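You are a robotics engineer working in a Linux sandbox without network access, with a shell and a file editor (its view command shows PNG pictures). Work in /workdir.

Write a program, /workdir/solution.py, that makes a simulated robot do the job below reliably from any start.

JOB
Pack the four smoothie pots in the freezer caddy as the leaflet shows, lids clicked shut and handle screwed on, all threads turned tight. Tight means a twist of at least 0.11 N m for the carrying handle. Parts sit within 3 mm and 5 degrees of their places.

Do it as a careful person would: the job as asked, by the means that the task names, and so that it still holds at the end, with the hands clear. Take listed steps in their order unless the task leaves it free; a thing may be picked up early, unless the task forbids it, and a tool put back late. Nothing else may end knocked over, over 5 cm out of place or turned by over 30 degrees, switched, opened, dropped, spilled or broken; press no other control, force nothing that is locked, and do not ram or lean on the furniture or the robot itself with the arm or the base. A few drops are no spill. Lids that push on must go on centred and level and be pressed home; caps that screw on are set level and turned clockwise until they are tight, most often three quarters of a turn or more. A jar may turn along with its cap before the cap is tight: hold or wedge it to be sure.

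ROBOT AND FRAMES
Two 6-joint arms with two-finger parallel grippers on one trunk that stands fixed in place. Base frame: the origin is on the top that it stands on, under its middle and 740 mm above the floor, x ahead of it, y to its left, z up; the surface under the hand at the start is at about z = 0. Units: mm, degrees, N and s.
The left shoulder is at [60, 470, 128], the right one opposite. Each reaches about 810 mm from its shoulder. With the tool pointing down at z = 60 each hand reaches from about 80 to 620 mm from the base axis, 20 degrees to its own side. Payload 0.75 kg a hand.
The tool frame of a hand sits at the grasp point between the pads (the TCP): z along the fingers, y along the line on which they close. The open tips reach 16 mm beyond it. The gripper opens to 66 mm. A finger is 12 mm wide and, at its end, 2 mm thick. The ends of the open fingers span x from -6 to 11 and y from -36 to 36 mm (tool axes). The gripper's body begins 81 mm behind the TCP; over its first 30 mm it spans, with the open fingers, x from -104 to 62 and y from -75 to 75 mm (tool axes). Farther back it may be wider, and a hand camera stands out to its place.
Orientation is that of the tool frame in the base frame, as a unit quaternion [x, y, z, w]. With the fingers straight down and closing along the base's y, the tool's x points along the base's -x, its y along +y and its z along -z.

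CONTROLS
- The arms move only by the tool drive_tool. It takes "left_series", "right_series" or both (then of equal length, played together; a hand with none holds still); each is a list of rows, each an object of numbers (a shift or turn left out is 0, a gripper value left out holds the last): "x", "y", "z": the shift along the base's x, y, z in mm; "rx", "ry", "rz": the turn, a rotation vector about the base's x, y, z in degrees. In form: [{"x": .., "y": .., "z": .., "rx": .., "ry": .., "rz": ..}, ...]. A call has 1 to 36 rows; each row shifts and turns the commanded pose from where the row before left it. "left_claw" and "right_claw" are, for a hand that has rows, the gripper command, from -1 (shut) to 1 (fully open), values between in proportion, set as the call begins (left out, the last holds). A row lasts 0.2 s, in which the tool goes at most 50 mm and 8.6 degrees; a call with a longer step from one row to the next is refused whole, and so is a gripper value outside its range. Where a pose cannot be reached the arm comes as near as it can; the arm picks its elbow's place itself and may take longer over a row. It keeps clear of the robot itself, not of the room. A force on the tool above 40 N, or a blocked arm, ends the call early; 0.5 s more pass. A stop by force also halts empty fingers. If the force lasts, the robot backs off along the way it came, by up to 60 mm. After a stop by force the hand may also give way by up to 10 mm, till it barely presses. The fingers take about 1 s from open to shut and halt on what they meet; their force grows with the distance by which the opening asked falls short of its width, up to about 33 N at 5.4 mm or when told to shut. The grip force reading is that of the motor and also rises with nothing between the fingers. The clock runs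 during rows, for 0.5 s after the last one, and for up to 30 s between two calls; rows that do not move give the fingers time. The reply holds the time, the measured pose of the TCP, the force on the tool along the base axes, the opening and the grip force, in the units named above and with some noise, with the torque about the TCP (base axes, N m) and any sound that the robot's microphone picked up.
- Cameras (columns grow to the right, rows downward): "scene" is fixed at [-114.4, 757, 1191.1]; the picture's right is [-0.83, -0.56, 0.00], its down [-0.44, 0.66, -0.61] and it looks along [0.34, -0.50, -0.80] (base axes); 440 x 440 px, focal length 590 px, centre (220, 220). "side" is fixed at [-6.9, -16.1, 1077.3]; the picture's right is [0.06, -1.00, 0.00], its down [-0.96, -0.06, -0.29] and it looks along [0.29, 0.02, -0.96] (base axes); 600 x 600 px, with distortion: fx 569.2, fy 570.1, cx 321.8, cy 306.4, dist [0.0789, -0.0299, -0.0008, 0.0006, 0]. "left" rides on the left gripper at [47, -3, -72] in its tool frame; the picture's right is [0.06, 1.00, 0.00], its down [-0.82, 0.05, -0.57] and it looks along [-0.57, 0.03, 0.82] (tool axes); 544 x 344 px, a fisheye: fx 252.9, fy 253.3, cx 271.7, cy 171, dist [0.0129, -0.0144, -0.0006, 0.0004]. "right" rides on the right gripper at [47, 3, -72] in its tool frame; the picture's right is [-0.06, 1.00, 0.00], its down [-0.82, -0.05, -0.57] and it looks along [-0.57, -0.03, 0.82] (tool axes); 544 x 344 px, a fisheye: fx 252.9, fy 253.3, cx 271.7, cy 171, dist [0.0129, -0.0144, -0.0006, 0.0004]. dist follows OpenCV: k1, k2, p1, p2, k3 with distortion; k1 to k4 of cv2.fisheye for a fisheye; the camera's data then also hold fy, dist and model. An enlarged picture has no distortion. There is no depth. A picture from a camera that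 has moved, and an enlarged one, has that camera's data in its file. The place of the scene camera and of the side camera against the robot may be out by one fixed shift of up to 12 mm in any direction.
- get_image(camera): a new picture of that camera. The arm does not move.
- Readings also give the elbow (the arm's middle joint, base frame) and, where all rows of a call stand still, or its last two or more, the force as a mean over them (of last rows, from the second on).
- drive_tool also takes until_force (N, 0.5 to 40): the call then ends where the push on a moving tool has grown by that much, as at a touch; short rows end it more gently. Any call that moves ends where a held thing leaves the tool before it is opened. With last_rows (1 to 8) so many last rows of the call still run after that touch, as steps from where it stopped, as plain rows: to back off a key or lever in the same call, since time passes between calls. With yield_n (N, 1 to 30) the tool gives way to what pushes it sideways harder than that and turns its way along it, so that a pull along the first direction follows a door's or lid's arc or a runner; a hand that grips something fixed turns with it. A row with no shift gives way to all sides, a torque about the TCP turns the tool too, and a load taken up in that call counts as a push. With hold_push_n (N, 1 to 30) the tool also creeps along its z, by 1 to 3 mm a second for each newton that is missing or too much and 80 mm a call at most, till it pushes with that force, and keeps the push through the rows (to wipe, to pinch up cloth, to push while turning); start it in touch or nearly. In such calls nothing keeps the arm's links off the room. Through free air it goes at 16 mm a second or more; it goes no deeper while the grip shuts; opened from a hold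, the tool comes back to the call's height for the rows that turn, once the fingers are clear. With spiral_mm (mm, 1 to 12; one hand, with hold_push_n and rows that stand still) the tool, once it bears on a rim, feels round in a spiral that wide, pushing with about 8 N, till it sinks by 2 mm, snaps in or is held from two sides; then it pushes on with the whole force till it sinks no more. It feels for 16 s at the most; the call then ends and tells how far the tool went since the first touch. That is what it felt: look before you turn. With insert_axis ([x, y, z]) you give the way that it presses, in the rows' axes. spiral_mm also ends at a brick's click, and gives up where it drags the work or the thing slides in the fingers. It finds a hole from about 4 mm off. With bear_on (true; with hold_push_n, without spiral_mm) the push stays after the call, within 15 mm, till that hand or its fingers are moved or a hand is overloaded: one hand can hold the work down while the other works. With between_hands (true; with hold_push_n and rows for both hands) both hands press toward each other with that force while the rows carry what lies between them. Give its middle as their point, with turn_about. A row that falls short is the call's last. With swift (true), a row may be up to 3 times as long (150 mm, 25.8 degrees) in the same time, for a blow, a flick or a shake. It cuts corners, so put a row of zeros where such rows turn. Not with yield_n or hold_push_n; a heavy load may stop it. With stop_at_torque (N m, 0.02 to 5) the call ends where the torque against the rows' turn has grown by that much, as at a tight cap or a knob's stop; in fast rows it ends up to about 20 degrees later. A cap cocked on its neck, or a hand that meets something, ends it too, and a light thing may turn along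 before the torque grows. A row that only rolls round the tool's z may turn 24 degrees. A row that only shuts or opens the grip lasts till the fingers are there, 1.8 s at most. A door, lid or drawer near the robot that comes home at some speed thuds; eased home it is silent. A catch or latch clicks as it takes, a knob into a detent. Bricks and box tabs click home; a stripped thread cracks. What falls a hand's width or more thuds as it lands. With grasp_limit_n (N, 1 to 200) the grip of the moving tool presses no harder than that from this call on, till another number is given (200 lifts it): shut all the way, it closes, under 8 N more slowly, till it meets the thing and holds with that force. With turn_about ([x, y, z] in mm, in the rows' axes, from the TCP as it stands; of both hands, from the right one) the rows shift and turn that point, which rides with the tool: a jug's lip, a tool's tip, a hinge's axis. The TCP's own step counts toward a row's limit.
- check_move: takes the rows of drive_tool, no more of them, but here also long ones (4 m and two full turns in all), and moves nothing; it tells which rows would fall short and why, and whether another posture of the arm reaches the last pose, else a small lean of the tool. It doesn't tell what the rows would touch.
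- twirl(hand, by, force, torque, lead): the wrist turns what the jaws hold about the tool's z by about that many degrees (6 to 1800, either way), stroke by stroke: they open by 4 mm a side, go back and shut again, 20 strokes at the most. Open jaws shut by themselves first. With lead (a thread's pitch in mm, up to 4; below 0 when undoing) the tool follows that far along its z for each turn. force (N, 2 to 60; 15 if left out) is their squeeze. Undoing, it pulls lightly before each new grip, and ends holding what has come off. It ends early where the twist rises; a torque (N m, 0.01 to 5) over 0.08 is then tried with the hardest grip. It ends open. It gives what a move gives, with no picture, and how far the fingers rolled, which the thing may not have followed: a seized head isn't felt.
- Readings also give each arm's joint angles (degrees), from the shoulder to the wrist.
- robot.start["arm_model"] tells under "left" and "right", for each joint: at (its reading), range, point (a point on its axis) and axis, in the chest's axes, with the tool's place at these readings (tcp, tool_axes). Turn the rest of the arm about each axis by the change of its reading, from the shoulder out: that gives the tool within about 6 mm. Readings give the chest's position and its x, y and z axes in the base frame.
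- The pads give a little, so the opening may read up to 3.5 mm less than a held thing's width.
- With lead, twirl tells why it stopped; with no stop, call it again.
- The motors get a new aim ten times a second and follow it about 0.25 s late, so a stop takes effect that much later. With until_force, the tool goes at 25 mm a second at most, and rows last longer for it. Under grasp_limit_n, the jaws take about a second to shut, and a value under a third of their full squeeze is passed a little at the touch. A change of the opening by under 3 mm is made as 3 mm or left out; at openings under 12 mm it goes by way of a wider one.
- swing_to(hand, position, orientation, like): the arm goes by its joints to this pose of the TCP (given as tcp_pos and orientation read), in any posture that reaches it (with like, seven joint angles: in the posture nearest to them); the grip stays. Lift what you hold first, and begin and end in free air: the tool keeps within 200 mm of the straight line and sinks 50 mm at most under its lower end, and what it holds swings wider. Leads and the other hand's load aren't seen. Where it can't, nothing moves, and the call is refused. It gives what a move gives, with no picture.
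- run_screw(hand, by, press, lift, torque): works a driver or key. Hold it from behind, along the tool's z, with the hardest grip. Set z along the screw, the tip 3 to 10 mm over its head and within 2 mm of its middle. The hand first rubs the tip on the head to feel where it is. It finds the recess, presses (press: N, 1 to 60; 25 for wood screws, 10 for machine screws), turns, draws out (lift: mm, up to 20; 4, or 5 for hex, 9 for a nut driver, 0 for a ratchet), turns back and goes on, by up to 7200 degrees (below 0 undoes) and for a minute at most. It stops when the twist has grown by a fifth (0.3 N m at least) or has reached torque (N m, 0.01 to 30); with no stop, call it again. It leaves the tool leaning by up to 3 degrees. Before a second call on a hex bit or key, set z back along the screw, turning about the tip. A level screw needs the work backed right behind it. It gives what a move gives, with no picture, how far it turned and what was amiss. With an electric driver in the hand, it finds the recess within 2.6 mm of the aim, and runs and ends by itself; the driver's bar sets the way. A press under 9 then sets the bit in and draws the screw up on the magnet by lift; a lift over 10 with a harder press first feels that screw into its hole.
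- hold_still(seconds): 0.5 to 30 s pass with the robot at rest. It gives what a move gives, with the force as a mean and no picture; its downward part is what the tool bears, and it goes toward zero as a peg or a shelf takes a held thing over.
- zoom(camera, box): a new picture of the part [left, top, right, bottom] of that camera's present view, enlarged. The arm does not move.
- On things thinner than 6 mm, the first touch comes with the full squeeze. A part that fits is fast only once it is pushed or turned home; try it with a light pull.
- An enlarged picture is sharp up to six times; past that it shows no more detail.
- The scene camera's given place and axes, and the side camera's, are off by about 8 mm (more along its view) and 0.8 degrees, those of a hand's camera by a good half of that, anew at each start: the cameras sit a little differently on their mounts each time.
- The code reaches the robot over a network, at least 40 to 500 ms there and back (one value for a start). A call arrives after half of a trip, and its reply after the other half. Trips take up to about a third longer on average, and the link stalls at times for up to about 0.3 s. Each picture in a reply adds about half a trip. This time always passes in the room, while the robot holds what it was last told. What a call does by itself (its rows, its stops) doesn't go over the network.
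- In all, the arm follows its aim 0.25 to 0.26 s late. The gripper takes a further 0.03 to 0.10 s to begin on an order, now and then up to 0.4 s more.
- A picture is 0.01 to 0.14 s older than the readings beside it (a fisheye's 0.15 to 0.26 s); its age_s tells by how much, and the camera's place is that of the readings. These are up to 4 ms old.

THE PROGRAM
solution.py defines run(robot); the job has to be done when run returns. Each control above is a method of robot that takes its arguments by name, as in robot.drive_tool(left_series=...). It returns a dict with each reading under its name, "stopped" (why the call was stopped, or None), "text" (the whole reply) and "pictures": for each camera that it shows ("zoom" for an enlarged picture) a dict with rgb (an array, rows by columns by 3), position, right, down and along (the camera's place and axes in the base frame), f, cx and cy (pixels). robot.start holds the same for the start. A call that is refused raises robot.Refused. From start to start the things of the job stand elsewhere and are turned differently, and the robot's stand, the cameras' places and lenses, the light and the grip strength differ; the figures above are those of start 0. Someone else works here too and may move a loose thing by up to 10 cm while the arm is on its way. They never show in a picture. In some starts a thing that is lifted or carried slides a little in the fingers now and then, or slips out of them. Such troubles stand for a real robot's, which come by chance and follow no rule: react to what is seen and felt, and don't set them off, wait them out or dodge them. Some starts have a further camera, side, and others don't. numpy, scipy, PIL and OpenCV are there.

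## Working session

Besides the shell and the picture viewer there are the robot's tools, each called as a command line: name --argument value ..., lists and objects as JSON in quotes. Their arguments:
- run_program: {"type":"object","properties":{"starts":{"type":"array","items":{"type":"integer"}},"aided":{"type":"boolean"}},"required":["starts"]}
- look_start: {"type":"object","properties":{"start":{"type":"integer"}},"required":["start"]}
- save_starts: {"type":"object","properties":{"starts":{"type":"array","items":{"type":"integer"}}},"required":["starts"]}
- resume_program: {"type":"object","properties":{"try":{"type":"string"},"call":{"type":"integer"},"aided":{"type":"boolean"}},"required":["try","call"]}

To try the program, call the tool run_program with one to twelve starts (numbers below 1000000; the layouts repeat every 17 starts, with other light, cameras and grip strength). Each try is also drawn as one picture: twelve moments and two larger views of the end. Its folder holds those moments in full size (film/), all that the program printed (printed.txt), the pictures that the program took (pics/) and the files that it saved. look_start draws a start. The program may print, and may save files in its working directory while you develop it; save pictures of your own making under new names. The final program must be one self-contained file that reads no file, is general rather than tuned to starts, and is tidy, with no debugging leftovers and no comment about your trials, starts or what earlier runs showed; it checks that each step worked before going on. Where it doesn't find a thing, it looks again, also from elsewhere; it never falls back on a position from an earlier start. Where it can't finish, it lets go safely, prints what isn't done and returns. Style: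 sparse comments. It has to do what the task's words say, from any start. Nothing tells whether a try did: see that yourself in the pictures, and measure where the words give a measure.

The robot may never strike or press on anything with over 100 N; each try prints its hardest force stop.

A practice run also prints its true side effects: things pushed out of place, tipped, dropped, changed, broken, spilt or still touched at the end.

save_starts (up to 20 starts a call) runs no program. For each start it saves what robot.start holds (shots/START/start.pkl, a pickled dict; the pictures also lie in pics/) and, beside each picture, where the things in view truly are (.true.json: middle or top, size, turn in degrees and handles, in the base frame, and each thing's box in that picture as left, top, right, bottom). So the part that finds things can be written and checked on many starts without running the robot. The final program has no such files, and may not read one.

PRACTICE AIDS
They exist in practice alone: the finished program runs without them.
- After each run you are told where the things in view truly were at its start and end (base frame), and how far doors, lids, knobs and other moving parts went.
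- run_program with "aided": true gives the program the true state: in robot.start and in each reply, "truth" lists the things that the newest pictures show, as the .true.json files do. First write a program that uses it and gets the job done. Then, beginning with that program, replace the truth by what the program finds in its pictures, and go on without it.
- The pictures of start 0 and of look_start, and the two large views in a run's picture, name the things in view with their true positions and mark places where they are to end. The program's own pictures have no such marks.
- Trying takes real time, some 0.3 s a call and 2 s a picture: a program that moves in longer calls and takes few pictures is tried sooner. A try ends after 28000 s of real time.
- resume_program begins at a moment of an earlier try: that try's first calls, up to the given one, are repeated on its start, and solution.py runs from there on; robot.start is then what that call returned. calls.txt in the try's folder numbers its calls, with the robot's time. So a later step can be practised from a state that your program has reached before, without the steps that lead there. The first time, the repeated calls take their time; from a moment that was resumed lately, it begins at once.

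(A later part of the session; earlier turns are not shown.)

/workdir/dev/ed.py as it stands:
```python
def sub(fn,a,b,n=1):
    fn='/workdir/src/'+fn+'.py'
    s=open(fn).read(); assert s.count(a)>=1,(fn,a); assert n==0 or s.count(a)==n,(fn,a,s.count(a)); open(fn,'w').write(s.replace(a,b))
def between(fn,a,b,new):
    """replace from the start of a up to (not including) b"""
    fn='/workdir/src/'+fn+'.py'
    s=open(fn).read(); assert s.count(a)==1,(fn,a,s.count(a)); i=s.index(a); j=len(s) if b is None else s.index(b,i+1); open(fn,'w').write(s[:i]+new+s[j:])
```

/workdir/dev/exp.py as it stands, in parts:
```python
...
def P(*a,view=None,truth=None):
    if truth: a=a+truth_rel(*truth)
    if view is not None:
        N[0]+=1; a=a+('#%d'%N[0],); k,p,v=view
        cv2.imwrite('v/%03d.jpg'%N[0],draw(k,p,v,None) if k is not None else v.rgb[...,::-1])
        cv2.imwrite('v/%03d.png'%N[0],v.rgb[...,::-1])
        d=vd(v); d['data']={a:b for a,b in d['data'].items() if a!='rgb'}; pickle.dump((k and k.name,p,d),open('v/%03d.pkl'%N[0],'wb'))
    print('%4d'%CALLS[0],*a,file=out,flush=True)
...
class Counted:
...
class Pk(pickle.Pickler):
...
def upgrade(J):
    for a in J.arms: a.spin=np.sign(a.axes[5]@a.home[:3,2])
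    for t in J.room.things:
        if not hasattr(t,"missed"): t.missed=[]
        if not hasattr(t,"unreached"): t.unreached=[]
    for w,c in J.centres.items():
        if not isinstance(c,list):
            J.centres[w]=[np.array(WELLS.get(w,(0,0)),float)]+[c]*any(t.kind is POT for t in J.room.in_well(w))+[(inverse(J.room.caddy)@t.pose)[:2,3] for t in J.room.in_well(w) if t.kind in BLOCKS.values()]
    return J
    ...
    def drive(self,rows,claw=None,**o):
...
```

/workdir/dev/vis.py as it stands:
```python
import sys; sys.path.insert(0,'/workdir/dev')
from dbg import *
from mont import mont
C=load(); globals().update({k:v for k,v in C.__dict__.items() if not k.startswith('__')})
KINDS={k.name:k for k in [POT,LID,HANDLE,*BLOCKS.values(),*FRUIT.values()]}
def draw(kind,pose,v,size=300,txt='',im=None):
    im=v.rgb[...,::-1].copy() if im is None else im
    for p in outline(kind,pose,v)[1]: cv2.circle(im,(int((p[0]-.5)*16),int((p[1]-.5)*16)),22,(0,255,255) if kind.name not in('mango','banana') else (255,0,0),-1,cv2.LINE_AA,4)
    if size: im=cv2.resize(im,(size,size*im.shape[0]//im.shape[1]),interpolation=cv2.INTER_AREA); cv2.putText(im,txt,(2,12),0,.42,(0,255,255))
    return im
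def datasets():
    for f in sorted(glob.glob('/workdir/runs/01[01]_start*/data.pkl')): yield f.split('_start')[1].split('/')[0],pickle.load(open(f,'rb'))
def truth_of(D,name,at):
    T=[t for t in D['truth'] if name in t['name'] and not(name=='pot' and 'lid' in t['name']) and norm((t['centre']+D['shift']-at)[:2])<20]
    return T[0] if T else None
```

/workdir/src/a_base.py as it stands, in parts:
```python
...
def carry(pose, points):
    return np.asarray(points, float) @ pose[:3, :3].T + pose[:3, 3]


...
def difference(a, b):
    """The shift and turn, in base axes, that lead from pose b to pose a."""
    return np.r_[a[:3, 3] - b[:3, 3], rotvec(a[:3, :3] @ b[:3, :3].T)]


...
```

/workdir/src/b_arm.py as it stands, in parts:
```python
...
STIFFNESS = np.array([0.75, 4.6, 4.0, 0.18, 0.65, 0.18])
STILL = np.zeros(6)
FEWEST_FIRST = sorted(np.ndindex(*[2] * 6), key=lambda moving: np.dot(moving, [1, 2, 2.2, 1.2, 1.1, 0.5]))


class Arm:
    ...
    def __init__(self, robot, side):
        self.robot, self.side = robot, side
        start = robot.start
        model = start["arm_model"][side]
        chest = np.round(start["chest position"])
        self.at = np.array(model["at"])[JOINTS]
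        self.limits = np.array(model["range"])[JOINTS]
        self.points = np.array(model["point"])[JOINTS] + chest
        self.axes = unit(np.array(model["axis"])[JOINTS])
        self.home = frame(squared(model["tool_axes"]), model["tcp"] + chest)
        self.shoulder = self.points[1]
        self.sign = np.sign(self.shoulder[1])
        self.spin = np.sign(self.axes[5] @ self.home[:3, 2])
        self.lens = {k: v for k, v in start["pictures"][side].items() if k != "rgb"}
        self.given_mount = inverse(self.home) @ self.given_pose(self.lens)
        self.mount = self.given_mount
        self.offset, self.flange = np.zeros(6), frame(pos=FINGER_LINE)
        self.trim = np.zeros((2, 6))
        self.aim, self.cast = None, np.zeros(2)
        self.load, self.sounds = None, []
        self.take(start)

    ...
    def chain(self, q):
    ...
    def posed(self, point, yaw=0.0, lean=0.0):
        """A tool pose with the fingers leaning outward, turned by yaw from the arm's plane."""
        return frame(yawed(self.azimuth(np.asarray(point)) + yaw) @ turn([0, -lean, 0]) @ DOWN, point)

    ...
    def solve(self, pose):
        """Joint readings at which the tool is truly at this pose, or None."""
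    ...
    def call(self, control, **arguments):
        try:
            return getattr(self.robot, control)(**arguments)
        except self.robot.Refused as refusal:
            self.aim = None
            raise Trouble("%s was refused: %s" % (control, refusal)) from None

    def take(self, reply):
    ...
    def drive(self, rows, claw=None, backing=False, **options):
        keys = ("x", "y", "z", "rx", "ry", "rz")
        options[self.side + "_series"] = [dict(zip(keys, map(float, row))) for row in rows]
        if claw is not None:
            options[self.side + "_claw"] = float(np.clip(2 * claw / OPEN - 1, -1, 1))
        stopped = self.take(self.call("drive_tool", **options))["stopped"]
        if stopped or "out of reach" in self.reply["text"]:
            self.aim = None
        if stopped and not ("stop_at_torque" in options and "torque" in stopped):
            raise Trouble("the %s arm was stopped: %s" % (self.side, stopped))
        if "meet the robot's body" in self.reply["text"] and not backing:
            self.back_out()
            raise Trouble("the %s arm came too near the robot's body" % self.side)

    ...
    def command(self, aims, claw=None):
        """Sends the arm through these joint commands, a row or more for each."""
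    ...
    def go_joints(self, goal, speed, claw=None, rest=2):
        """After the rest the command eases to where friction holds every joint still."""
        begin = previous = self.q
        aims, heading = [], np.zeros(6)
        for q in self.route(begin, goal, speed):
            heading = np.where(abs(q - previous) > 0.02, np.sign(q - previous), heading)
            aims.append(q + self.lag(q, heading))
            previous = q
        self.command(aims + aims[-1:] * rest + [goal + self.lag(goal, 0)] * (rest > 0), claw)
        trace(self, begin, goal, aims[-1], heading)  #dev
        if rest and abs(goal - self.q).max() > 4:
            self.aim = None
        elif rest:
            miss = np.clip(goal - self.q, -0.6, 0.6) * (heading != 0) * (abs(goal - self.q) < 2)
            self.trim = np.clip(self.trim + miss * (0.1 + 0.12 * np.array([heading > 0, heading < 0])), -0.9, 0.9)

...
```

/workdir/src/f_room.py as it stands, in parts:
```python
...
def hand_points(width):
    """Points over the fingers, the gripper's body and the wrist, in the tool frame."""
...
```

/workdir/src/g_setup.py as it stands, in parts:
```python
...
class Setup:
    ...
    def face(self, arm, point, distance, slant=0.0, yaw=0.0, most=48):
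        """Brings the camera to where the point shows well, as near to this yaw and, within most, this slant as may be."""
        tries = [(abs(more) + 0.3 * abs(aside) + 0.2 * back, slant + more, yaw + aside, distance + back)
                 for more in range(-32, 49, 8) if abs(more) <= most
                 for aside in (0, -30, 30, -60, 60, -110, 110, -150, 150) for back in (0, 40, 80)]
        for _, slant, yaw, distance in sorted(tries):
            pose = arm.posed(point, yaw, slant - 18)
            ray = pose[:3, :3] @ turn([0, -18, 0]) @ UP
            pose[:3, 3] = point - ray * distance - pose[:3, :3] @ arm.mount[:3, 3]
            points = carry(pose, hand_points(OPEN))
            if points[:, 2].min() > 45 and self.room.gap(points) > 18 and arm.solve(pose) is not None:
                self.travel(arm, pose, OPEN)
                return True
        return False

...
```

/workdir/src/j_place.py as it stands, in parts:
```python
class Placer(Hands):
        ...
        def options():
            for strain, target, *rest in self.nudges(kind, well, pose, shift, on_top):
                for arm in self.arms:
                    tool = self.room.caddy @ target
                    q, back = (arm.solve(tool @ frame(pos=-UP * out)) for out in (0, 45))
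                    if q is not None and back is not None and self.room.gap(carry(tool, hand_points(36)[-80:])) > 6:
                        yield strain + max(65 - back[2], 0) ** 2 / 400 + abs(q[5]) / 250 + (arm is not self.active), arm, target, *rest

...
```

```bash
cd /workdir/dev; cat > t2.py <<'E'
from ed import *
sub('b_arm','''        keys = ("x", "y", "z", "rx", "ry", "rz")
        options[self.side + "_series"] = [dict(zip(keys, map(float, row))) for row in rows]
''','''        # The robot rounds each row; what is left over is carried on, or the command would drift.
        sums = np.cumsum([self.left_over, *rows], 0)
        rounded = (sums / GRAIN).round() * GRAIN * (np.arange(len(sums)) > 0)[:, None]
        self.left_over = sums[-1] - rounded[-1]
        keys = ("x", "y", "z", "rx", "ry", "rz")
        options[self.side + "_series"] = [dict(zip(keys, row)) for row in np.diff(rounded, axis=0).round(2).tolist()]
''')
sub('b_arm','''STILL = np.zeros(6)
''','''STILL = np.zeros(6)
GRAIN = np.repeat([0.1, 0.01], 3)
''')
sub('b_arm','''        self.aim, self.cast = None, np.zeros(2)
''','''        self.aim, self.left_over, self.cast = None, STILL, np.zeros(2)
''')
sub('b_arm','-0.9, 0.9)','-1.2, 1.2)')
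sub('g_setup','''        for _, slant, yaw, distance in sorted(tries):
''','''        # A nearly straight arm reads its own friction as a great force.
        for least_bend, (_, slant, yaw, distance) in product((45, 0), sorted(tries)):
''')
sub('g_setup','''            points = carry(pose, hand_points(OPEN))
            if points[:, 2].min() > 45 and self.room.gap(points) > 18 and arm.solve(pose) is not None:
''','''            points, q = carry(pose, hand_points(OPEN)), arm.solve(pose)
            if q is not None and q[2] > least_bend and points[:, 2].min() > 45 and self.room.gap(points) > 18:
''')
E
python t2.py; sed -i 's/    for a in J.arms: a.spin=np.sign(a.axes\[5\]@a.home\[:3,2\])/    for a in J.arms: a.left_over=getattr(a,"left_over",STILL)/' exp.py; cd ..;  cat > solution.py <<'E'
import sys; sys.path.insert(0,'/workdir/dev')
from exp import *
def run(robot):
    J=Job(Counted(robot)); a=J.arms[0]
    home=a.posed([330,150,220],0,10); a.go(home)
    def probe(name):
        a.trim*=0; q=a.solve(home); R=[]
        for i in range(3): a.command([q+3,q+2,q+1,q,q,q,q]); R.append(difference(a.chain(a.q)[0],a.chain(q)[0]))
        P(name,np.mean(R,0).round(2))
    probe('first'); probe('again')
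    for k in range(4): a.drive([np.array([0,0,.04,0,0,0])]*36)
    a.drive([np.array([0,0,-5.76,0,0,0]),STILL]); probe('tiny shift')
    for k in range(4): a.drive([np.array([0,0,.1,0,0,0])]*36)
    a.drive([np.array([0,0,-14.4,0,0,0]),STILL]); probe('0.1 shift')
    for k in range(8): a.drive([np.array([0,0,0,0,0,.01])]*36)
    a.drive([np.array([0,0,0,0,0,-2.88]),STILL]); probe('tiny turn')
    for k in range(4): a.take(a.call('drive_tool',left_series=[dict(z=.14)]*36))
    a.take(a.call('drive_tool',left_series=[dict(z=-20.2),{}])); probe('raw 0.14')
    a.aim=None; probe('anchored')
E
```

```text
(no output)
```

resume_program --try "042_start54" --call 0

```text
refused: call: 1 to 190 in that try
```

```bash
cd /workdir && cat solution.py && wc -l src/*.py && cat dev/build.py
```

```text
import sys; sys.path.insert(0,'/workdir/dev')
from exp import *
def run(robot):
    J=Job(Counted(robot)); a=J.arms[0]
    home=a.posed([330,150,220],0,10); a.go(home)
    def probe(name):
        a.trim*=0; q=a.solve(home); R=[]
        for i in range(3): a.command([q+3,q+2,q+1,q,q,q,q]); R.append(difference(a.chain(a.q)[0],a.chain(q)[0]))
        P(name,np.mean(R,0).round(2))
    probe('first'); probe('again')
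    for k in range(4): a.drive([np.array([0,0,.04,0,0,0])]*36)
    a.drive([np.array([0,0,-5.76,0,0,0]),STILL]); probe('tiny shift')
    for k in range(4): a.drive([np.array([0,0,.1,0,0,0])]*36)
    a.drive([np.array([0,0,-14.4,0,0,0]),STILL]); probe('0.1 shift')
    for k in range(8): a.drive([np.array([0,0,0,0,0,.01])]*36)
    a.drive([np.array([0,0,0,0,0,-2.88]),STILL]); probe('tiny turn')
    for k in range(4): a.take(a.call('drive_tool',left_series=[dict(z=.14)]*36))
    a.take(a.call('drive_tool',left_series=[dict(z=-20.2),{}])); probe('raw 0.14')
    a.aim=None; probe('anchored')
   207 src/a_base.py
   329 src/b_arm.py
   120 src/c_caddy.py
   149 src/d_spot.py
   307 src/e_fit.py
   134 src/f_room.py
   150 src/g_setup.py
   143 src/h_find.py
   224 src/i_hands.py
   156 src/j_place.py
   290 src/k_job.py
  2209 total
import glob,re,sys,subprocess
src=''.join(open(f).read() for f in sorted(glob.glob('/workdir/src/*.py')))
src=''.join(l for l in src.splitlines(True) if not l.rstrip().endswith('#dev'))
assert 'log(' not in src.replace('np.log(','') and 'trace(' not in src
open('/workdir/solution.py','w').write(src)
compile(src,'solution.py','exec')
print(len(src.splitlines()),'lines; longest',max(map(len,src.splitlines())))
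subprocess.run([sys.executable,'-m','pyflakes','/workdir/solution.py'])
```

run_program --starts '[54]' --aided true

```text
start 54: the program ran to its end; ended at 216 s after 48 calls; force stops 0; side effects: none; picture: runs/043_start54/film.png
truly, at the start (base frame, mm): freezer caddy middle [348.0, 46.0, 24.0], turned -90.0 degrees; freezer pot middle [481.0, 326.0, 39.0], turned -93.0 degrees; frozen spinach block middle [423.0, -117.0, 19.0], turned 66.0 degrees; banana chunk middle [337.0, -297.0, 20.0], turned -170.0 degrees; freezer pot middle [440.0, 230.0, 39.0], turned -90.0 degrees; frozen carrot block middle [263.0, -315.0, 18.0], turned -126.0 degrees; mango cube middle [119.0, -86.0, 11.0], turned 70.0 degrees; freezer pot middle [350.0, 320.0, 39.0], turned -90.0 degrees; frozen raspberry block middle [275.0, -190.0, 19.0], turned -90.0 degrees; hulled strawberry middle [218.0, -185.0, 17.0], turned 169.0 degrees; freezer pot middle [350.0, 230.0, 39.0], turned -90.0 degrees; frozen blueberry block middle [417.0, -303.0, 19.0], turned 86.0 degrees; kiwi chunk middle [336.0, -118.0, 17.0], turned 172.0 degrees; pot lid middle [350.0, 410.0, 14.0], turned -90.0 degrees; pot lid middle [240.0, 441.0, 14.0], turned 153.0 degrees; pot lid middle [260.0, 320.0, 14.0], turned -90.0 degrees
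truly, at the end (base frame, mm): freezer caddy middle [348.0, 46.0, 24.0], turned -90.0 degrees; freezer pot middle [481.0, 326.0, 39.0], turned -93.0 degrees; frozen spinach block middle [423.0, -117.0, 19.0], turned 66.0 degrees; banana chunk middle [337.0, -297.0, 20.0], turned -170.0 degrees; freezer pot middle [440.0, 230.0, 39.0], turned -90.0 degrees; frozen carrot block middle [263.0, -315.0, 18.0], turned -126.0 degrees; mango cube middle [119.0, -86.0, 11.0], turned 70.0 degrees; freezer pot middle [350.0, 320.0, 39.0], turned -90.0 degrees; frozen raspberry block middle [275.0, -190.0, 19.0], turned -90.0 degrees; hulled strawberry middle [218.0, -185.0, 17.0], turned 169.0 degrees; freezer pot middle [350.0, 230.0, 39.0], turned -90.0 degrees; frozen blueberry block middle [417.0, -303.0, 19.0], turned 86.0 degrees; kiwi chunk middle [336.0, -118.0, 17.0], turned 172.0 degrees; pot lid middle [350.0, 410.0, 14.0], turned -90.0 degrees; pot lid middle [240.0, 441.0, 14.0], turned 153.0 degrees; pot lid middle [260.0, 320.0, 14.0], turned -90.0 degrees
```

```bash
cd /workdir && cat runs/043_start54/out.txt; cat src/a_base.py src/b_arm.py
```

```text
   5 first [ -1.15  -0.88 -19.11   2.27   1.9   -0.03]
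   8 again [ -0.81   0.76 -18.81   2.31   2.    -0.01]
  16 tiny shift [ -0.64  -0.21 -19.03   2.33   1.99   0.03]
  24 0.1 shift [ -0.73  -1.02 -18.49   2.15   1.92   0.02]
  36 tiny turn [ -1.34  -1.41 -19.2    2.32   1.96   0.04]
  44 raw 0.14 [ -1.67  -0.13 -24.75   2.28   1.94  -0.01]
  48 anchored [ -1.67  -0.8  -19.36   2.31   2.02  -0.07]
import re
import time
from functools import cached_property, lru_cache, partial
from itertools import product

import cv2
import numpy as np
from scipy import ndimage
from scipy.optimize import least_squares
from scipy.spatial.transform import Rotation

UP = np.array([0.0, 0.0, 1.0])
DOWN = np.diag([-1.0, 1.0, -1.0])
JOINTS = [0, 1, 3, 4, 5, 6]
OPEN = 66.0
TIP = 16.0
TAPER = 0.54
FINGER_LINE = np.array([2.3, 0.0, 0.0])


class Trouble(Exception):
    """A step that could not be done."""


# ---------------------------------------------------------------- geometry

def norm(v):
    return np.linalg.norm(v, axis=-1)


def unit(v):
    return np.asarray(v, float) / (norm(v)[..., None] + 1e-12)


def turn(vector):
    return cv2.Rodrigues(np.radians(np.asarray(vector, float)))[0]


def yawed(angle):
    return turn(UP * angle)


def rotvec(rot):
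    return Rotation.from_matrix(rot).as_rotvec(degrees=True)


def angle_between(a, b):
    return np.degrees(np.arccos(np.clip(unit(a) @ unit(b), -1, 1)))


def bearing(v):
    return np.degrees(np.arctan2(v[1], v[0]))


def wrap(angle, period=360):
    return (angle + period / 2) % period - period / 2


def swing(a, b):
    """The shortest rotation that takes direction a to direction b."""
    axis = np.cross(a, b)
    return turn(unit(axis if norm(axis) > 1e-9 else np.cross(a, [1, 0.3, 0])) * angle_between(a, b))


def frame(rot=np.eye(3), pos=(0, 0, 0)):
    out = np.eye(4)
    out[:3, :3], out[:3, 3] = rot, pos
    return out


def inverse(pose):
    return frame(pose[:3, :3].T, -pose[:3, :3].T @ pose[:3, 3])


def carry(pose, points):
    return np.asarray(points, float) @ pose[:3, :3].T + pose[:3, 3]


def moved(pose, shift=(0, 0, 0), rotation=(0, 0, 0)):
    return frame(turn(rotation) @ pose[:3, :3], pose[:3, 3] + shift)


def difference(a, b):
    """The shift and turn, in base axes, that lead from pose b to pose a."""
    return np.r_[a[:3, 3] - b[:3, 3], rotvec(a[:3, :3] @ b[:3, :3].T)]


def squared(axes):
    u, _, v = np.linalg.svd(np.array(axes, float).T)
    return u @ v


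def circle(radius, z=0.0, count=48):
    a = np.arange(count) * 2 * np.pi / count
    return np.c_[radius * np.cos(a), radius * np.sin(a), np.full(count, float(z))]


def block(xs, ys, zs):
    return np.array([[x, y, z] for x in xs for y in ys for z in zs], float)


def finger_points(width, side):
    """Corners of one finger in the tool frame."""
    rings = [(TIP, 6, 0, 1.5), (-26, 23, 3, 25), (-53, 35, 5, 26), (-81, 25, 5, 26)]
    return np.array([[x * half, side * (width / 2 + y), z]
                     for z, half, *ys in rings for x in (-1, 1) for y in ys])


@lru_cache
def finger_end(width, side):
    """Points over the tapered end of one finger, more exactly."""
    return np.array([[x * half, side * (width / 2 + y), TIP - d] for d in range(43)
                     for half, y in ((6 + 0.405 * d, 0), (5, 2 + TAPER * d)) for x in (-1, 0, 1)])


# ---------------------------------------------------------------- pictures

def chroma(rgb):
    """Log of red and of blue over green: shade leaves them nearly alone."""
    log = np.log(rgb.astype(np.float32) + 8)
    return np.stack([log[..., 0] - log[..., 1], log[..., 2] - log[..., 1]], -1)


class View:
    """A picture with its camera's pose in the base frame."""

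    def __init__(self, picture, pose, tool=None, width=OPEN):
        self.data, self.pose, self.tool, self.width = picture, pose, tool, width
        self.rgb, self.cast, self.weighted = picture.get("rgb"), np.zeros(2), {}

    @cached_property
    def tones(self):
        """Chroma without the camera's colour cast, and a little of the brightness."""
        brightness = np.log(self.rgb[..., 1:2].astype(np.float32) + 8)
        return np.concatenate([chroma(self.rgb) - self.cast, 0.3 * brightness], -1).astype(np.float32)

    def pixels(self, local):
        d = self.data
        r = norm(local[..., :2]) + 1e-9
        if d.get("model") == "fisheye":
            a = np.minimum(np.arctan2(r, local[..., 2]), 1.5)
            scale = a * (1 + sum(k * a ** (2 * i + 2) for i, k in enumerate(d["dist"]))) / r
        else:
            scale = 1 / np.maximum(local[..., 2], 1e-3)
        return local[..., :2] * scale[..., None] * [d["f"], d.get("fy", d["f"])] + [d["cx"], d["cy"]]

    def project(self, points):
        return self.pixels(carry(inverse(self.pose), points))

    def rays(self, uv):
        """Directions in the camera's frame; for enlarged pictures."""
        xy = (np.asarray(uv, float) - [self.data["cx"], self.data["cy"]]) / self.data["f"]
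        return np.concatenate([xy, np.ones_like(xy[..., :1])], -1)

    @cached_property
    def free(self):
        """1 where the picture shows the scene, 0 on the fingers and outside the lens."""
        mask = np.ones(self.rgb.shape[:2], np.uint8)
        if self.data.get("model") == "fisheye":
            v, u = np.indices(mask.shape)
            mask[np.hypot(u - self.data["cx"], v - self.data["cy"]) > self.data["f"] * 1.02] = 0
        for side in (-1, 1):
            corners = finger_points(self.width, side)[:12]
            t = np.linspace(0, 1, 6)[:, None, None]
            edges = np.concatenate([corners[a:a + 4] * (1 - t) + corners[a + 4:a + 8] * t for a in (0, 4)])
            uv = np.clip(self.project(carry(self.tool, edges.reshape(-1, 3))), -4000, 4000)
            cv2.fillConvexPoly(mask, cv2.convexHull(uv.round().astype(np.int32)), 0)
        return cv2.erode(mask, np.ones((3, 3), np.uint8), iterations=int(1 + self.data["f"] / 120)).astype(np.float32)


def sample(image, uv):
    uv = (np.clip(uv, -1e4, 1e4) - 0.5).astype(np.float32)
    return cv2.remap(image, uv[..., 0], uv[..., 1], cv2.INTER_LINEAR)


def ground(centre, half, step, z):
    """A square grid of points on a level plane."""
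    g = np.arange(-half, half + step / 2, step)
    x, y = np.meshgrid(centre[0] + g, centre[1] + g, indexing="ij")
    return np.stack([x, y, np.full_like(x, z)], -1)


def outward(view, points, tangents, outs):
    """Pixels of contour points, and the picture's normals there."""
    uv = view.project(points)
    along = view.project(points + 0.1 * tangents) - uv
    normals = unit(np.c_[along[:, 1], -along[:, 0]])
    return uv, normals * np.sign(((view.project(points + 0.1 * outs) - uv) * normals).sum(1))[:, None]


def slopes(image, free, uv, normals, reach, blur=0.9):
    """Along each normal: how fast a grey image falls, or a colour image changes."""
    steps = np.arange(-reach - 2, reach + 2.01, 0.5)
    lines = uv[:, None] + steps[None, :, None] * normals[:, None]
    fall = -2 * ndimage.gaussian_filter1d(sample(image, lines), 2 * blur, axis=1, order=1, mode="nearest")
    if fall.ndim == 3:
        fall = norm(fall)
    return steps, fall * (ndimage.minimum_filter1d(sample(free, lines), 9, axis=1) > 0.99)


def find_edges(image, free, uv, normals, reach, floor, blur=0.9):
    """Follows each normal to the best edge nearby; gives the points and which are sound."""
    steps, fall = slopes(image, free, uv, normals, reach, blur)
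    best = np.argmax((fall * np.exp(-0.5 * (steps / reach) ** 2))[:, 4:-4], 1) + 4
    before, at, after = (fall[np.arange(len(uv)), best + i] for i in (-1, 0, 1))
    offset = steps[best] + np.clip(0.25 * (after - before) / np.maximum(2 * at - before - after, 1e-9), -1, 1)
    return uv + offset[:, None] * normals, (at > floor) & (before > 0) & (after > 0)


# ---------------------------------------------------------------- arms

WRIST = np.array([0.0, 0.0, -200.0])
CRANK = 11.3
STIFFNESS = np.array([0.75, 4.6, 4.0, 0.18, 0.65, 0.18])
STILL = np.zeros(6)
GRAIN = np.repeat([0.1, 0.01], 3)
FEWEST_FIRST = sorted(np.ndindex(*[2] * 6), key=lambda moving: np.dot(moving, [1, 2, 2.2, 1.2, 1.1, 0.5]))


class Arm:
    """One arm: its kinematics, its calibration, and moves that allow for the joints' friction."""

    def __init__(self, robot, side):
        self.robot, self.side = robot, side
        start = robot.start
        model = start["arm_model"][side]
        chest = np.round(start["chest position"])
        self.at = np.array(model["at"])[JOINTS]
        self.limits = np.array(model["range"])[JOINTS]
        self.points = np.array(model["point"])[JOINTS] + chest
        self.axes = unit(np.array(model["axis"])[JOINTS])
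        self.home = frame(squared(model["tool_axes"]), model["tcp"] + chest)
        self.shoulder = self.points[1]
        self.sign = np.sign(self.shoulder[1])
        self.spin = np.sign(self.axes[5] @ self.home[:3, 2])
        self.lens = {k: v for k, v in start["pictures"][side].items() if k != "rgb"}
        self.given_mount = inverse(self.home) @ self.given_pose(self.lens)
        self.mount = self.given_mount
        self.offset, self.flange = np.zeros(6), frame(pos=FINGER_LINE)
        self.trim = np.zeros((2, 6))
        self.aim, self.left_over, self.cast = None, STILL, np.zeros(2)
        self.load, self.sounds = None, []
        self.take(start)

    @staticmethod
    def given_pose(picture):
        return frame(squared([picture[k] for k in ("right", "down", "along")]), picture["position"])

    def chain(self, q):
        pose, points, axes = np.eye(4), [], []
        for point, axis, angle in zip(self.points, self.axes, q - self.at):
            points.append(carry(pose, point))
            axes.append(pose[:3, :3] @ axis)
            rot = turn(axis * angle)
            pose = pose @ frame(rot, point - rot @ point)
        return pose @ self.home, np.array(points), np.array(axes)

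    def jacobian(self, q):
        pose, points, axes = self.chain(q)
        return pose, np.r_[np.radians(np.cross(axes, pose[:3, 3] - points)).T, axes.T]

    def joints_for(self, pose, q):
        for _ in range(25):
            now, jac = self.jacobian(q)
            step = np.linalg.solve(jac.T @ jac + 1e-6 * np.eye(6), jac.T @ difference(pose, now))
            q = q + step * min(1, 20 / (abs(step).max() + 1e-9))
            if abs(step).max() < 2e-3:
                return q
        return None

    def true_pose(self, q):
        return self.chain(q + self.offset)[0] @ self.flange

    @property
    def pose(self):
        return self.true_pose(self.q)

    def azimuth(self, point):
        return bearing(point[:2] - self.shoulder[:2])

    def posed(self, point, yaw=0.0, lean=0.0):
        """A tool pose with the fingers leaning outward, turned by yaw from the arm's plane."""
        return frame(yawed(self.azimuth(np.asarray(point)) + yaw) @ turn([0, -lean, 0]) @ DOWN, point)

    def rough_joints(self, pose):
        wrist = carry(pose, WRIST) - self.shoulder
        upper, fore, span = norm(self.points[2] - self.shoulder), norm(self.points[4] - self.points[2]), norm(wrist)
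        lift, bend = (np.degrees(np.arccos(np.clip((a * a + span * span - b * b) / (2 * a * span), -1, 1)))
                      for a, b in ((upper, fore), (fore, upper)))
        q = np.array([-self.sign * bearing(wrist), angle_between(wrist, UP) - lift - CRANK, lift + bend + CRANK, 0, 0, 0])
        straight, _, axes = self.chain(q)
        roll, pitch, spin = np.sign((axes[3:] @ straight[:3, :3])[[0, 1, 2], [2, 1, 2]])
        rot = straight[:3, :3].T @ pose[:3, :3]
        q[3:] = (roll * bearing(pitch * rot[:2, 2]), angle_between(rot[:, 2], UP),
                 spin * bearing(pitch * rot[2, :2] * [-1, 1]))
        return q

    def shoulder_gap(self, pose):
        """About how far the fingers stay from where the robot stops them short of its shoulder."""
        return norm(carry(pose, block([0], [-32, 32], [-28])) - (*self.shoulder[:2], 19)).min() - 153

    def solve(self, pose):
        """Joint readings at which the tool is truly at this pose, or None."""
        pose = pose @ inverse(self.flange)
        if norm(carry(pose, WRIST) - self.shoulder) > 598 or self.shoulder_gap(pose) < -3:
            return None
        q = self.rough_joints(pose)
        if q[4] < 12 or abs(q[3]) > 110:
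            return None
        q = self.joints_for(pose, q)
        if q is None:
            return None
        q = q - self.offset
        return q if (q > self.limits[:, 0] + 6).all() and (q < self.limits[:, 1] - 6).all() else None

    def call(self, control, **arguments):
        try:
            return getattr(self.robot, control)(**arguments)
        except self.robot.Refused as refusal:
            self.aim = None
            raise Trouble("%s was refused: %s" % (control, refusal)) from None

    def take(self, reply):
        self.reply, self.at_rest = reply, False
        self.twist = reply[self.side + "_moment"][2]
        self.width = reply[self.side + "_width"]
        self.force = np.array(reply[self.side + "_contact_force"])
        self.sounds += re.findall(r"heard: (.*)", reply.get("text", ""))
        q = np.array(reply[self.side + "_joint angles"])[JOINTS]
        pose, jac = self.jacobian(q)
        miss = reply[self.side + "_tcp_pos"] - pose[:3, 3]
        self.q = q + jac[:3].T @ np.linalg.solve(jac[:3] @ jac[:3].T + 25 * np.eye(3), miss)
        return reply

    def lag(self, q, heading):
        """How far the command must lead each joint that moves this way."""
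        pose, points, _ = self.chain(q)
        out = unit(np.r_[points[4, :2] - self.shoulder[:2], 0])
        wrist = (points[4] - self.shoulder) @ out
        forearm = (points[4] - points[2]) @ out
        hand = (pose[:3, 3] - points[4]) @ out
        rising = np.array([0.2, 0.3 - 0.0011 * wrist, 0.1 - 0.0003 * forearm, 0.2, 0.15 - 0.0005 * hand, 0.15])
        falling = np.array([-0.2, -0.45 - 0.0046 * wrist, -0.3 - 0.0017 * forearm, -0.2, -0.25 - 0.002 * hand, -0.15])
        rising, falling = rising + self.trim[0], falling + self.trim[1]
        return (rising + falling) / 2 + heading * (rising - falling) / 2

    def drive(self, rows, claw=None, backing=False, **options):
        # The robot rounds each row; what is left over is carried on, or the command would drift.
        sums = np.cumsum([self.left_over, *rows], 0)
        rounded = (sums / GRAIN).round() * GRAIN * (np.arange(len(sums)) > 0)[:, None]
        self.left_over = sums[-1] - rounded[-1]
        keys = ("x", "y", "z", "rx", "ry", "rz")
        options[self.side + "_series"] = [dict(zip(keys, row)) for row in np.diff(rounded, axis=0).round(2).tolist()]
        if claw is not None:
            options[self.side + "_claw"] = float(np.clip(2 * claw / OPEN - 1, -1, 1))
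        stopped = self.take(self.call("drive_tool", **options))["stopped"]
        if stopped or "out of reach" in self.reply["text"]:
            self.aim = None
        if stopped and not ("stop_at_torque" in options and "torque" in stopped):
            raise Trouble("the %s arm was stopped: %s" % (self.side, stopped))
        if "meet the robot's body" in self.reply["text"] and not backing:
            self.back_out()
            raise Trouble("the %s arm came too near the robot's body" % self.side)

    def back_out(self):
        self.drive([np.r_[-8 * self.pose[:3, 2], 0, 0, 0]] * 4 + [STILL], backing=True)

    def jaws(self, width, **options):
        self.drive([STILL], width, **options)
        self.drive([STILL] * 2)

    def anchor(self):
        """Gives the arm a known command where it stands; backs out first if that is too near the robot's body."""
        for backed in range(5):
            aim = self.q + self.lag(self.q, 0)
            pose = self.chain(aim)[0]
            try:
                self.take(self.call("swing_to", hand=self.side, position=pose[:3, 3].tolist(), like=np.insert(aim, 2, 0).tolist(),
                                    orientation=Rotation.from_matrix(pose[:3, :3]).as_quat().tolist()))
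                self.aim = aim
                break
            except Trouble:
                self.back_out()
        if backed:
            raise Trouble("the %s arm came too near the robot's body" % self.side)

    def route(self, begin, goal, speed):
        """Joint waypoints, one for each row, to the joints goal; reach and height change evenly."""
        first, last = self.true_pose(begin), self.true_pose(goal)
        ends = [p[:3, 3] - self.shoulder for p in (first, last)]
        gap = difference(last, first)
        count = int(np.ceil(max(norm(gap[:3]) / speed, norm(gap[3:]) / 6, abs(goal - begin).max() / 6, 1)))
        path = []
        for t in np.arange(1, count) / count:
            q = begin + t * (goal - begin)
            pose = self.true_pose(q)
            reach = norm(ends[0][:2]) * (1 - t) + norm(ends[1][:2]) * t
            pose[:2, 3] = self.shoulder[:2] + reach * unit(pose[:2, 3] - self.shoulder[:2])
            pose[2, 3] = first[2, 3] * (1 - t) + last[2, 3] * t
            better = self.solve(pose)
            path.append(q if better is None or abs(better - q).max() > 40 else better)
        return path + [goal]

    def command(self, aims, claw=None):
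        """Sends the arm through these joint commands, a row or more for each."""
        if self.aim is None:
            self.anchor()
        rows, last = [], self.chain(self.aim)[0]
        for aim in aims:
            pose = self.chain(aim)[0]
            step = difference(pose, last)
            parts = int(max(norm(step[:3]) / 48, norm(step[3:]) / 8.4)) + 1
            rows += [step / parts] * parts
            last = pose
        self.aim = aims[-1]
        for i in range(0, len(rows), 36):
            self.drive(rows[i:i + 36], claw)

    def go(self, pose, speed=30.0, claw=None, rest=2):
        """Moves the tool to a true pose at about speed mm a row."""
        goal = self.solve(pose)
        if goal is None:
            raise Trouble("a pose is out of the %s arm's reach" % self.side)
        self.go_joints(goal, speed, claw, rest)

    def go_joints(self, goal, speed, claw=None, rest=2):
        """After the rest the command eases to where friction holds every joint still."""
        begin = previous = self.q
        aims, heading = [], np.zeros(6)
        for q in self.route(begin, goal, speed):
            heading = np.where(abs(q - previous) > 0.02, np.sign(q - previous), heading)
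            aims.append(q + self.lag(q, heading))
            previous = q
        self.command(aims + aims[-1:] * rest + [goal + self.lag(goal, 0)] * (rest > 0), claw)
        trace(self, begin, goal, aims[-1], heading)  #dev
        if rest and abs(goal - self.q).max() > 4:
            self.aim = None
        elif rest:
            miss = np.clip(goal - self.q, -0.6, 0.6) * (heading != 0) * (abs(goal - self.q) < 2)
            self.trim = np.clip(self.trim + miss * (0.1 + 0.12 * np.array([heading > 0, heading < 0])), -1.2, 1.2)

    def settle(self, pose, across, along, tries, level=0.7):
        """Corrects the pose till it is this close, moving as few joints as will do."""
        limits = np.array([across, across, along, level, level, 1.5])
        for left in range(tries, -1, -1):
            miss = difference(pose, self.pose)
            if norm(miss[:2]) < across and (abs(miss) < limits).all() or not left:
                return miss
            jac = self.jacobian(self.q)[1] / limits[:, None]
            for moving in FEWEST_FIRST:
                step = np.linalg.lstsq(jac * moving, miss / limits, rcond=1e-6)[0]
                rest = miss / limits - jac @ step
                if norm(rest[:2]) < 0.6 and abs(rest).max() < 0.9:
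                    break
            if abs(step).max() > 4:
                self.go(pose, 8)
            else:
                self.go_joints(self.q + step, 8)

    def unstick(self):
        """Brings the joints back into the range in which poses can be solved."""
        if self.solve(self.pose) is None:
            q = np.clip(self.q, self.limits[:, 0] + 10, self.limits[:, 1] - 10)
            q[3:5] = np.clip(q[3:5], (-105, 15), (105, 115))
            self.go_joints(q, 10)

    def bear_down(self, q, force):
        """Leads the joints beyond q, where the fingertips touch, so that they press straight down."""
        pose, points, axes = self.chain(q)
        lead = np.cross(axes, carry(pose, [0, 0, TIP]) - points) @ -UP * force / 1000 / STIFFNESS
        aim = q + lead + self.lag(q, np.clip(lead / [0.5, 0.1, 0.1, 0.5, 0.5, 0.5], -1, 1))
        self.command(list(np.linspace(aim if self.aim is None else self.aim, aim, 5)[1:]) + [aim] * 2)

    def roll(self, by, step, rest=0, **options):
        """Turns the last joint alone, clockwise about the tool's z; tells whether it went all the way."""
        count = int(np.ceil(abs(by) / step))
        axis = self.chain(self.q if self.aim is None else self.aim)[0][:3, 2]
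        rows = [np.r_[0, 0, 0, axis * by / count]] * count + [STILL] * rest
        for i in range(0, len(rows), 36):
            self.drive(rows[i:i + 36], **options)
            if self.reply["stopped"]:
                return False
        if self.aim is not None:
            self.aim = self.aim + np.eye(6)[5] * by * self.spin
        return True

    def look(self, points=None, box=None):
        """A picture from the hand camera, enlarged to these points or this box if given."""
        if points is not None:
            uv = View(self.lens, self.pose @ self.mount).project(points)
            size = np.array([2 * self.lens["cx"], 2 * self.lens["cy"]]).round() - 2
            side = np.clip(np.ptp(uv, axis=0).max() + 8, 60, size[1])
            corner = np.clip((uv.min(0) + uv.max(0) - side) / 2, 0, size - side)
            box = np.r_[corner, corner + side]
        if not self.at_rest:
            # A picture is older than the pose given with it.
            time.sleep(0.4)
            self.at_rest = True
        if box is None:
            picture = self.call("get_image", camera=self.side)["pictures"][self.side]
        else:
            picture = self.call("zoom", camera=self.side, box=[int(v) for v in box])["pictures"]["zoom"]
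        q = self.joints_for(self.given_pose(picture) @ inverse(self.given_mount), self.q)
        view = View(picture, None, None, self.width)
        view.q = self.q = self.q if q is None else q
        return self.placed(view)

    def placed(self, view):
        view.tool = self.true_pose(view.q)
        view.pose, view.cast = view.tool @ self.mount, self.cast
        return view

    def find_fingertips(self, views):
        """Sets the camera's place on the hand from where the open fingertips show."""
        bright = np.max([v.rgb.max(2) for v in views], 0).astype(np.float32)
        probe = View(views[0].data, self.mount)
        rays = []
        for side in (-1, 1):
            corner = np.array([6, side * (OPEN / 2 + 0.35), TIP])
            middle = probe.project(np.array([6.0, 0, TIP]))[0]
            dark = bright < 0.5 * np.median(bright[:40]) + 15
            dark[:, slice(int(middle), None) if side < 0 else slice(0, int(middle))] = False
            labels, _ = ndimage.label(ndimage.binary_opening(dark, iterations=1))
            sizes = np.bincount(labels.ravel())[1:]
            if not len(sizes):
                return False
            v, u = np.nonzero(labels == 1 + sizes.argmax())
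            best = np.argsort(v + 0.45 * side * u)[:4]
            uv = np.array([u[best].mean(), v[best].mean()]) + 0.5
            if norm(uv - probe.project(corner)) > 0.2 * probe.data["f"]:
                return False
            rays.append((self.mount[:3, :3] @ unit(probe.rays(uv)), corner))
        across = [np.eye(3) - np.outer(ray, ray) for ray, _ in rays]
        place = np.linalg.solve(sum(across), sum(a @ corner for a, (_, corner) in zip(across, rays)))
        self.mount = frame(self.mount[:3, :3], place)
        return True
```

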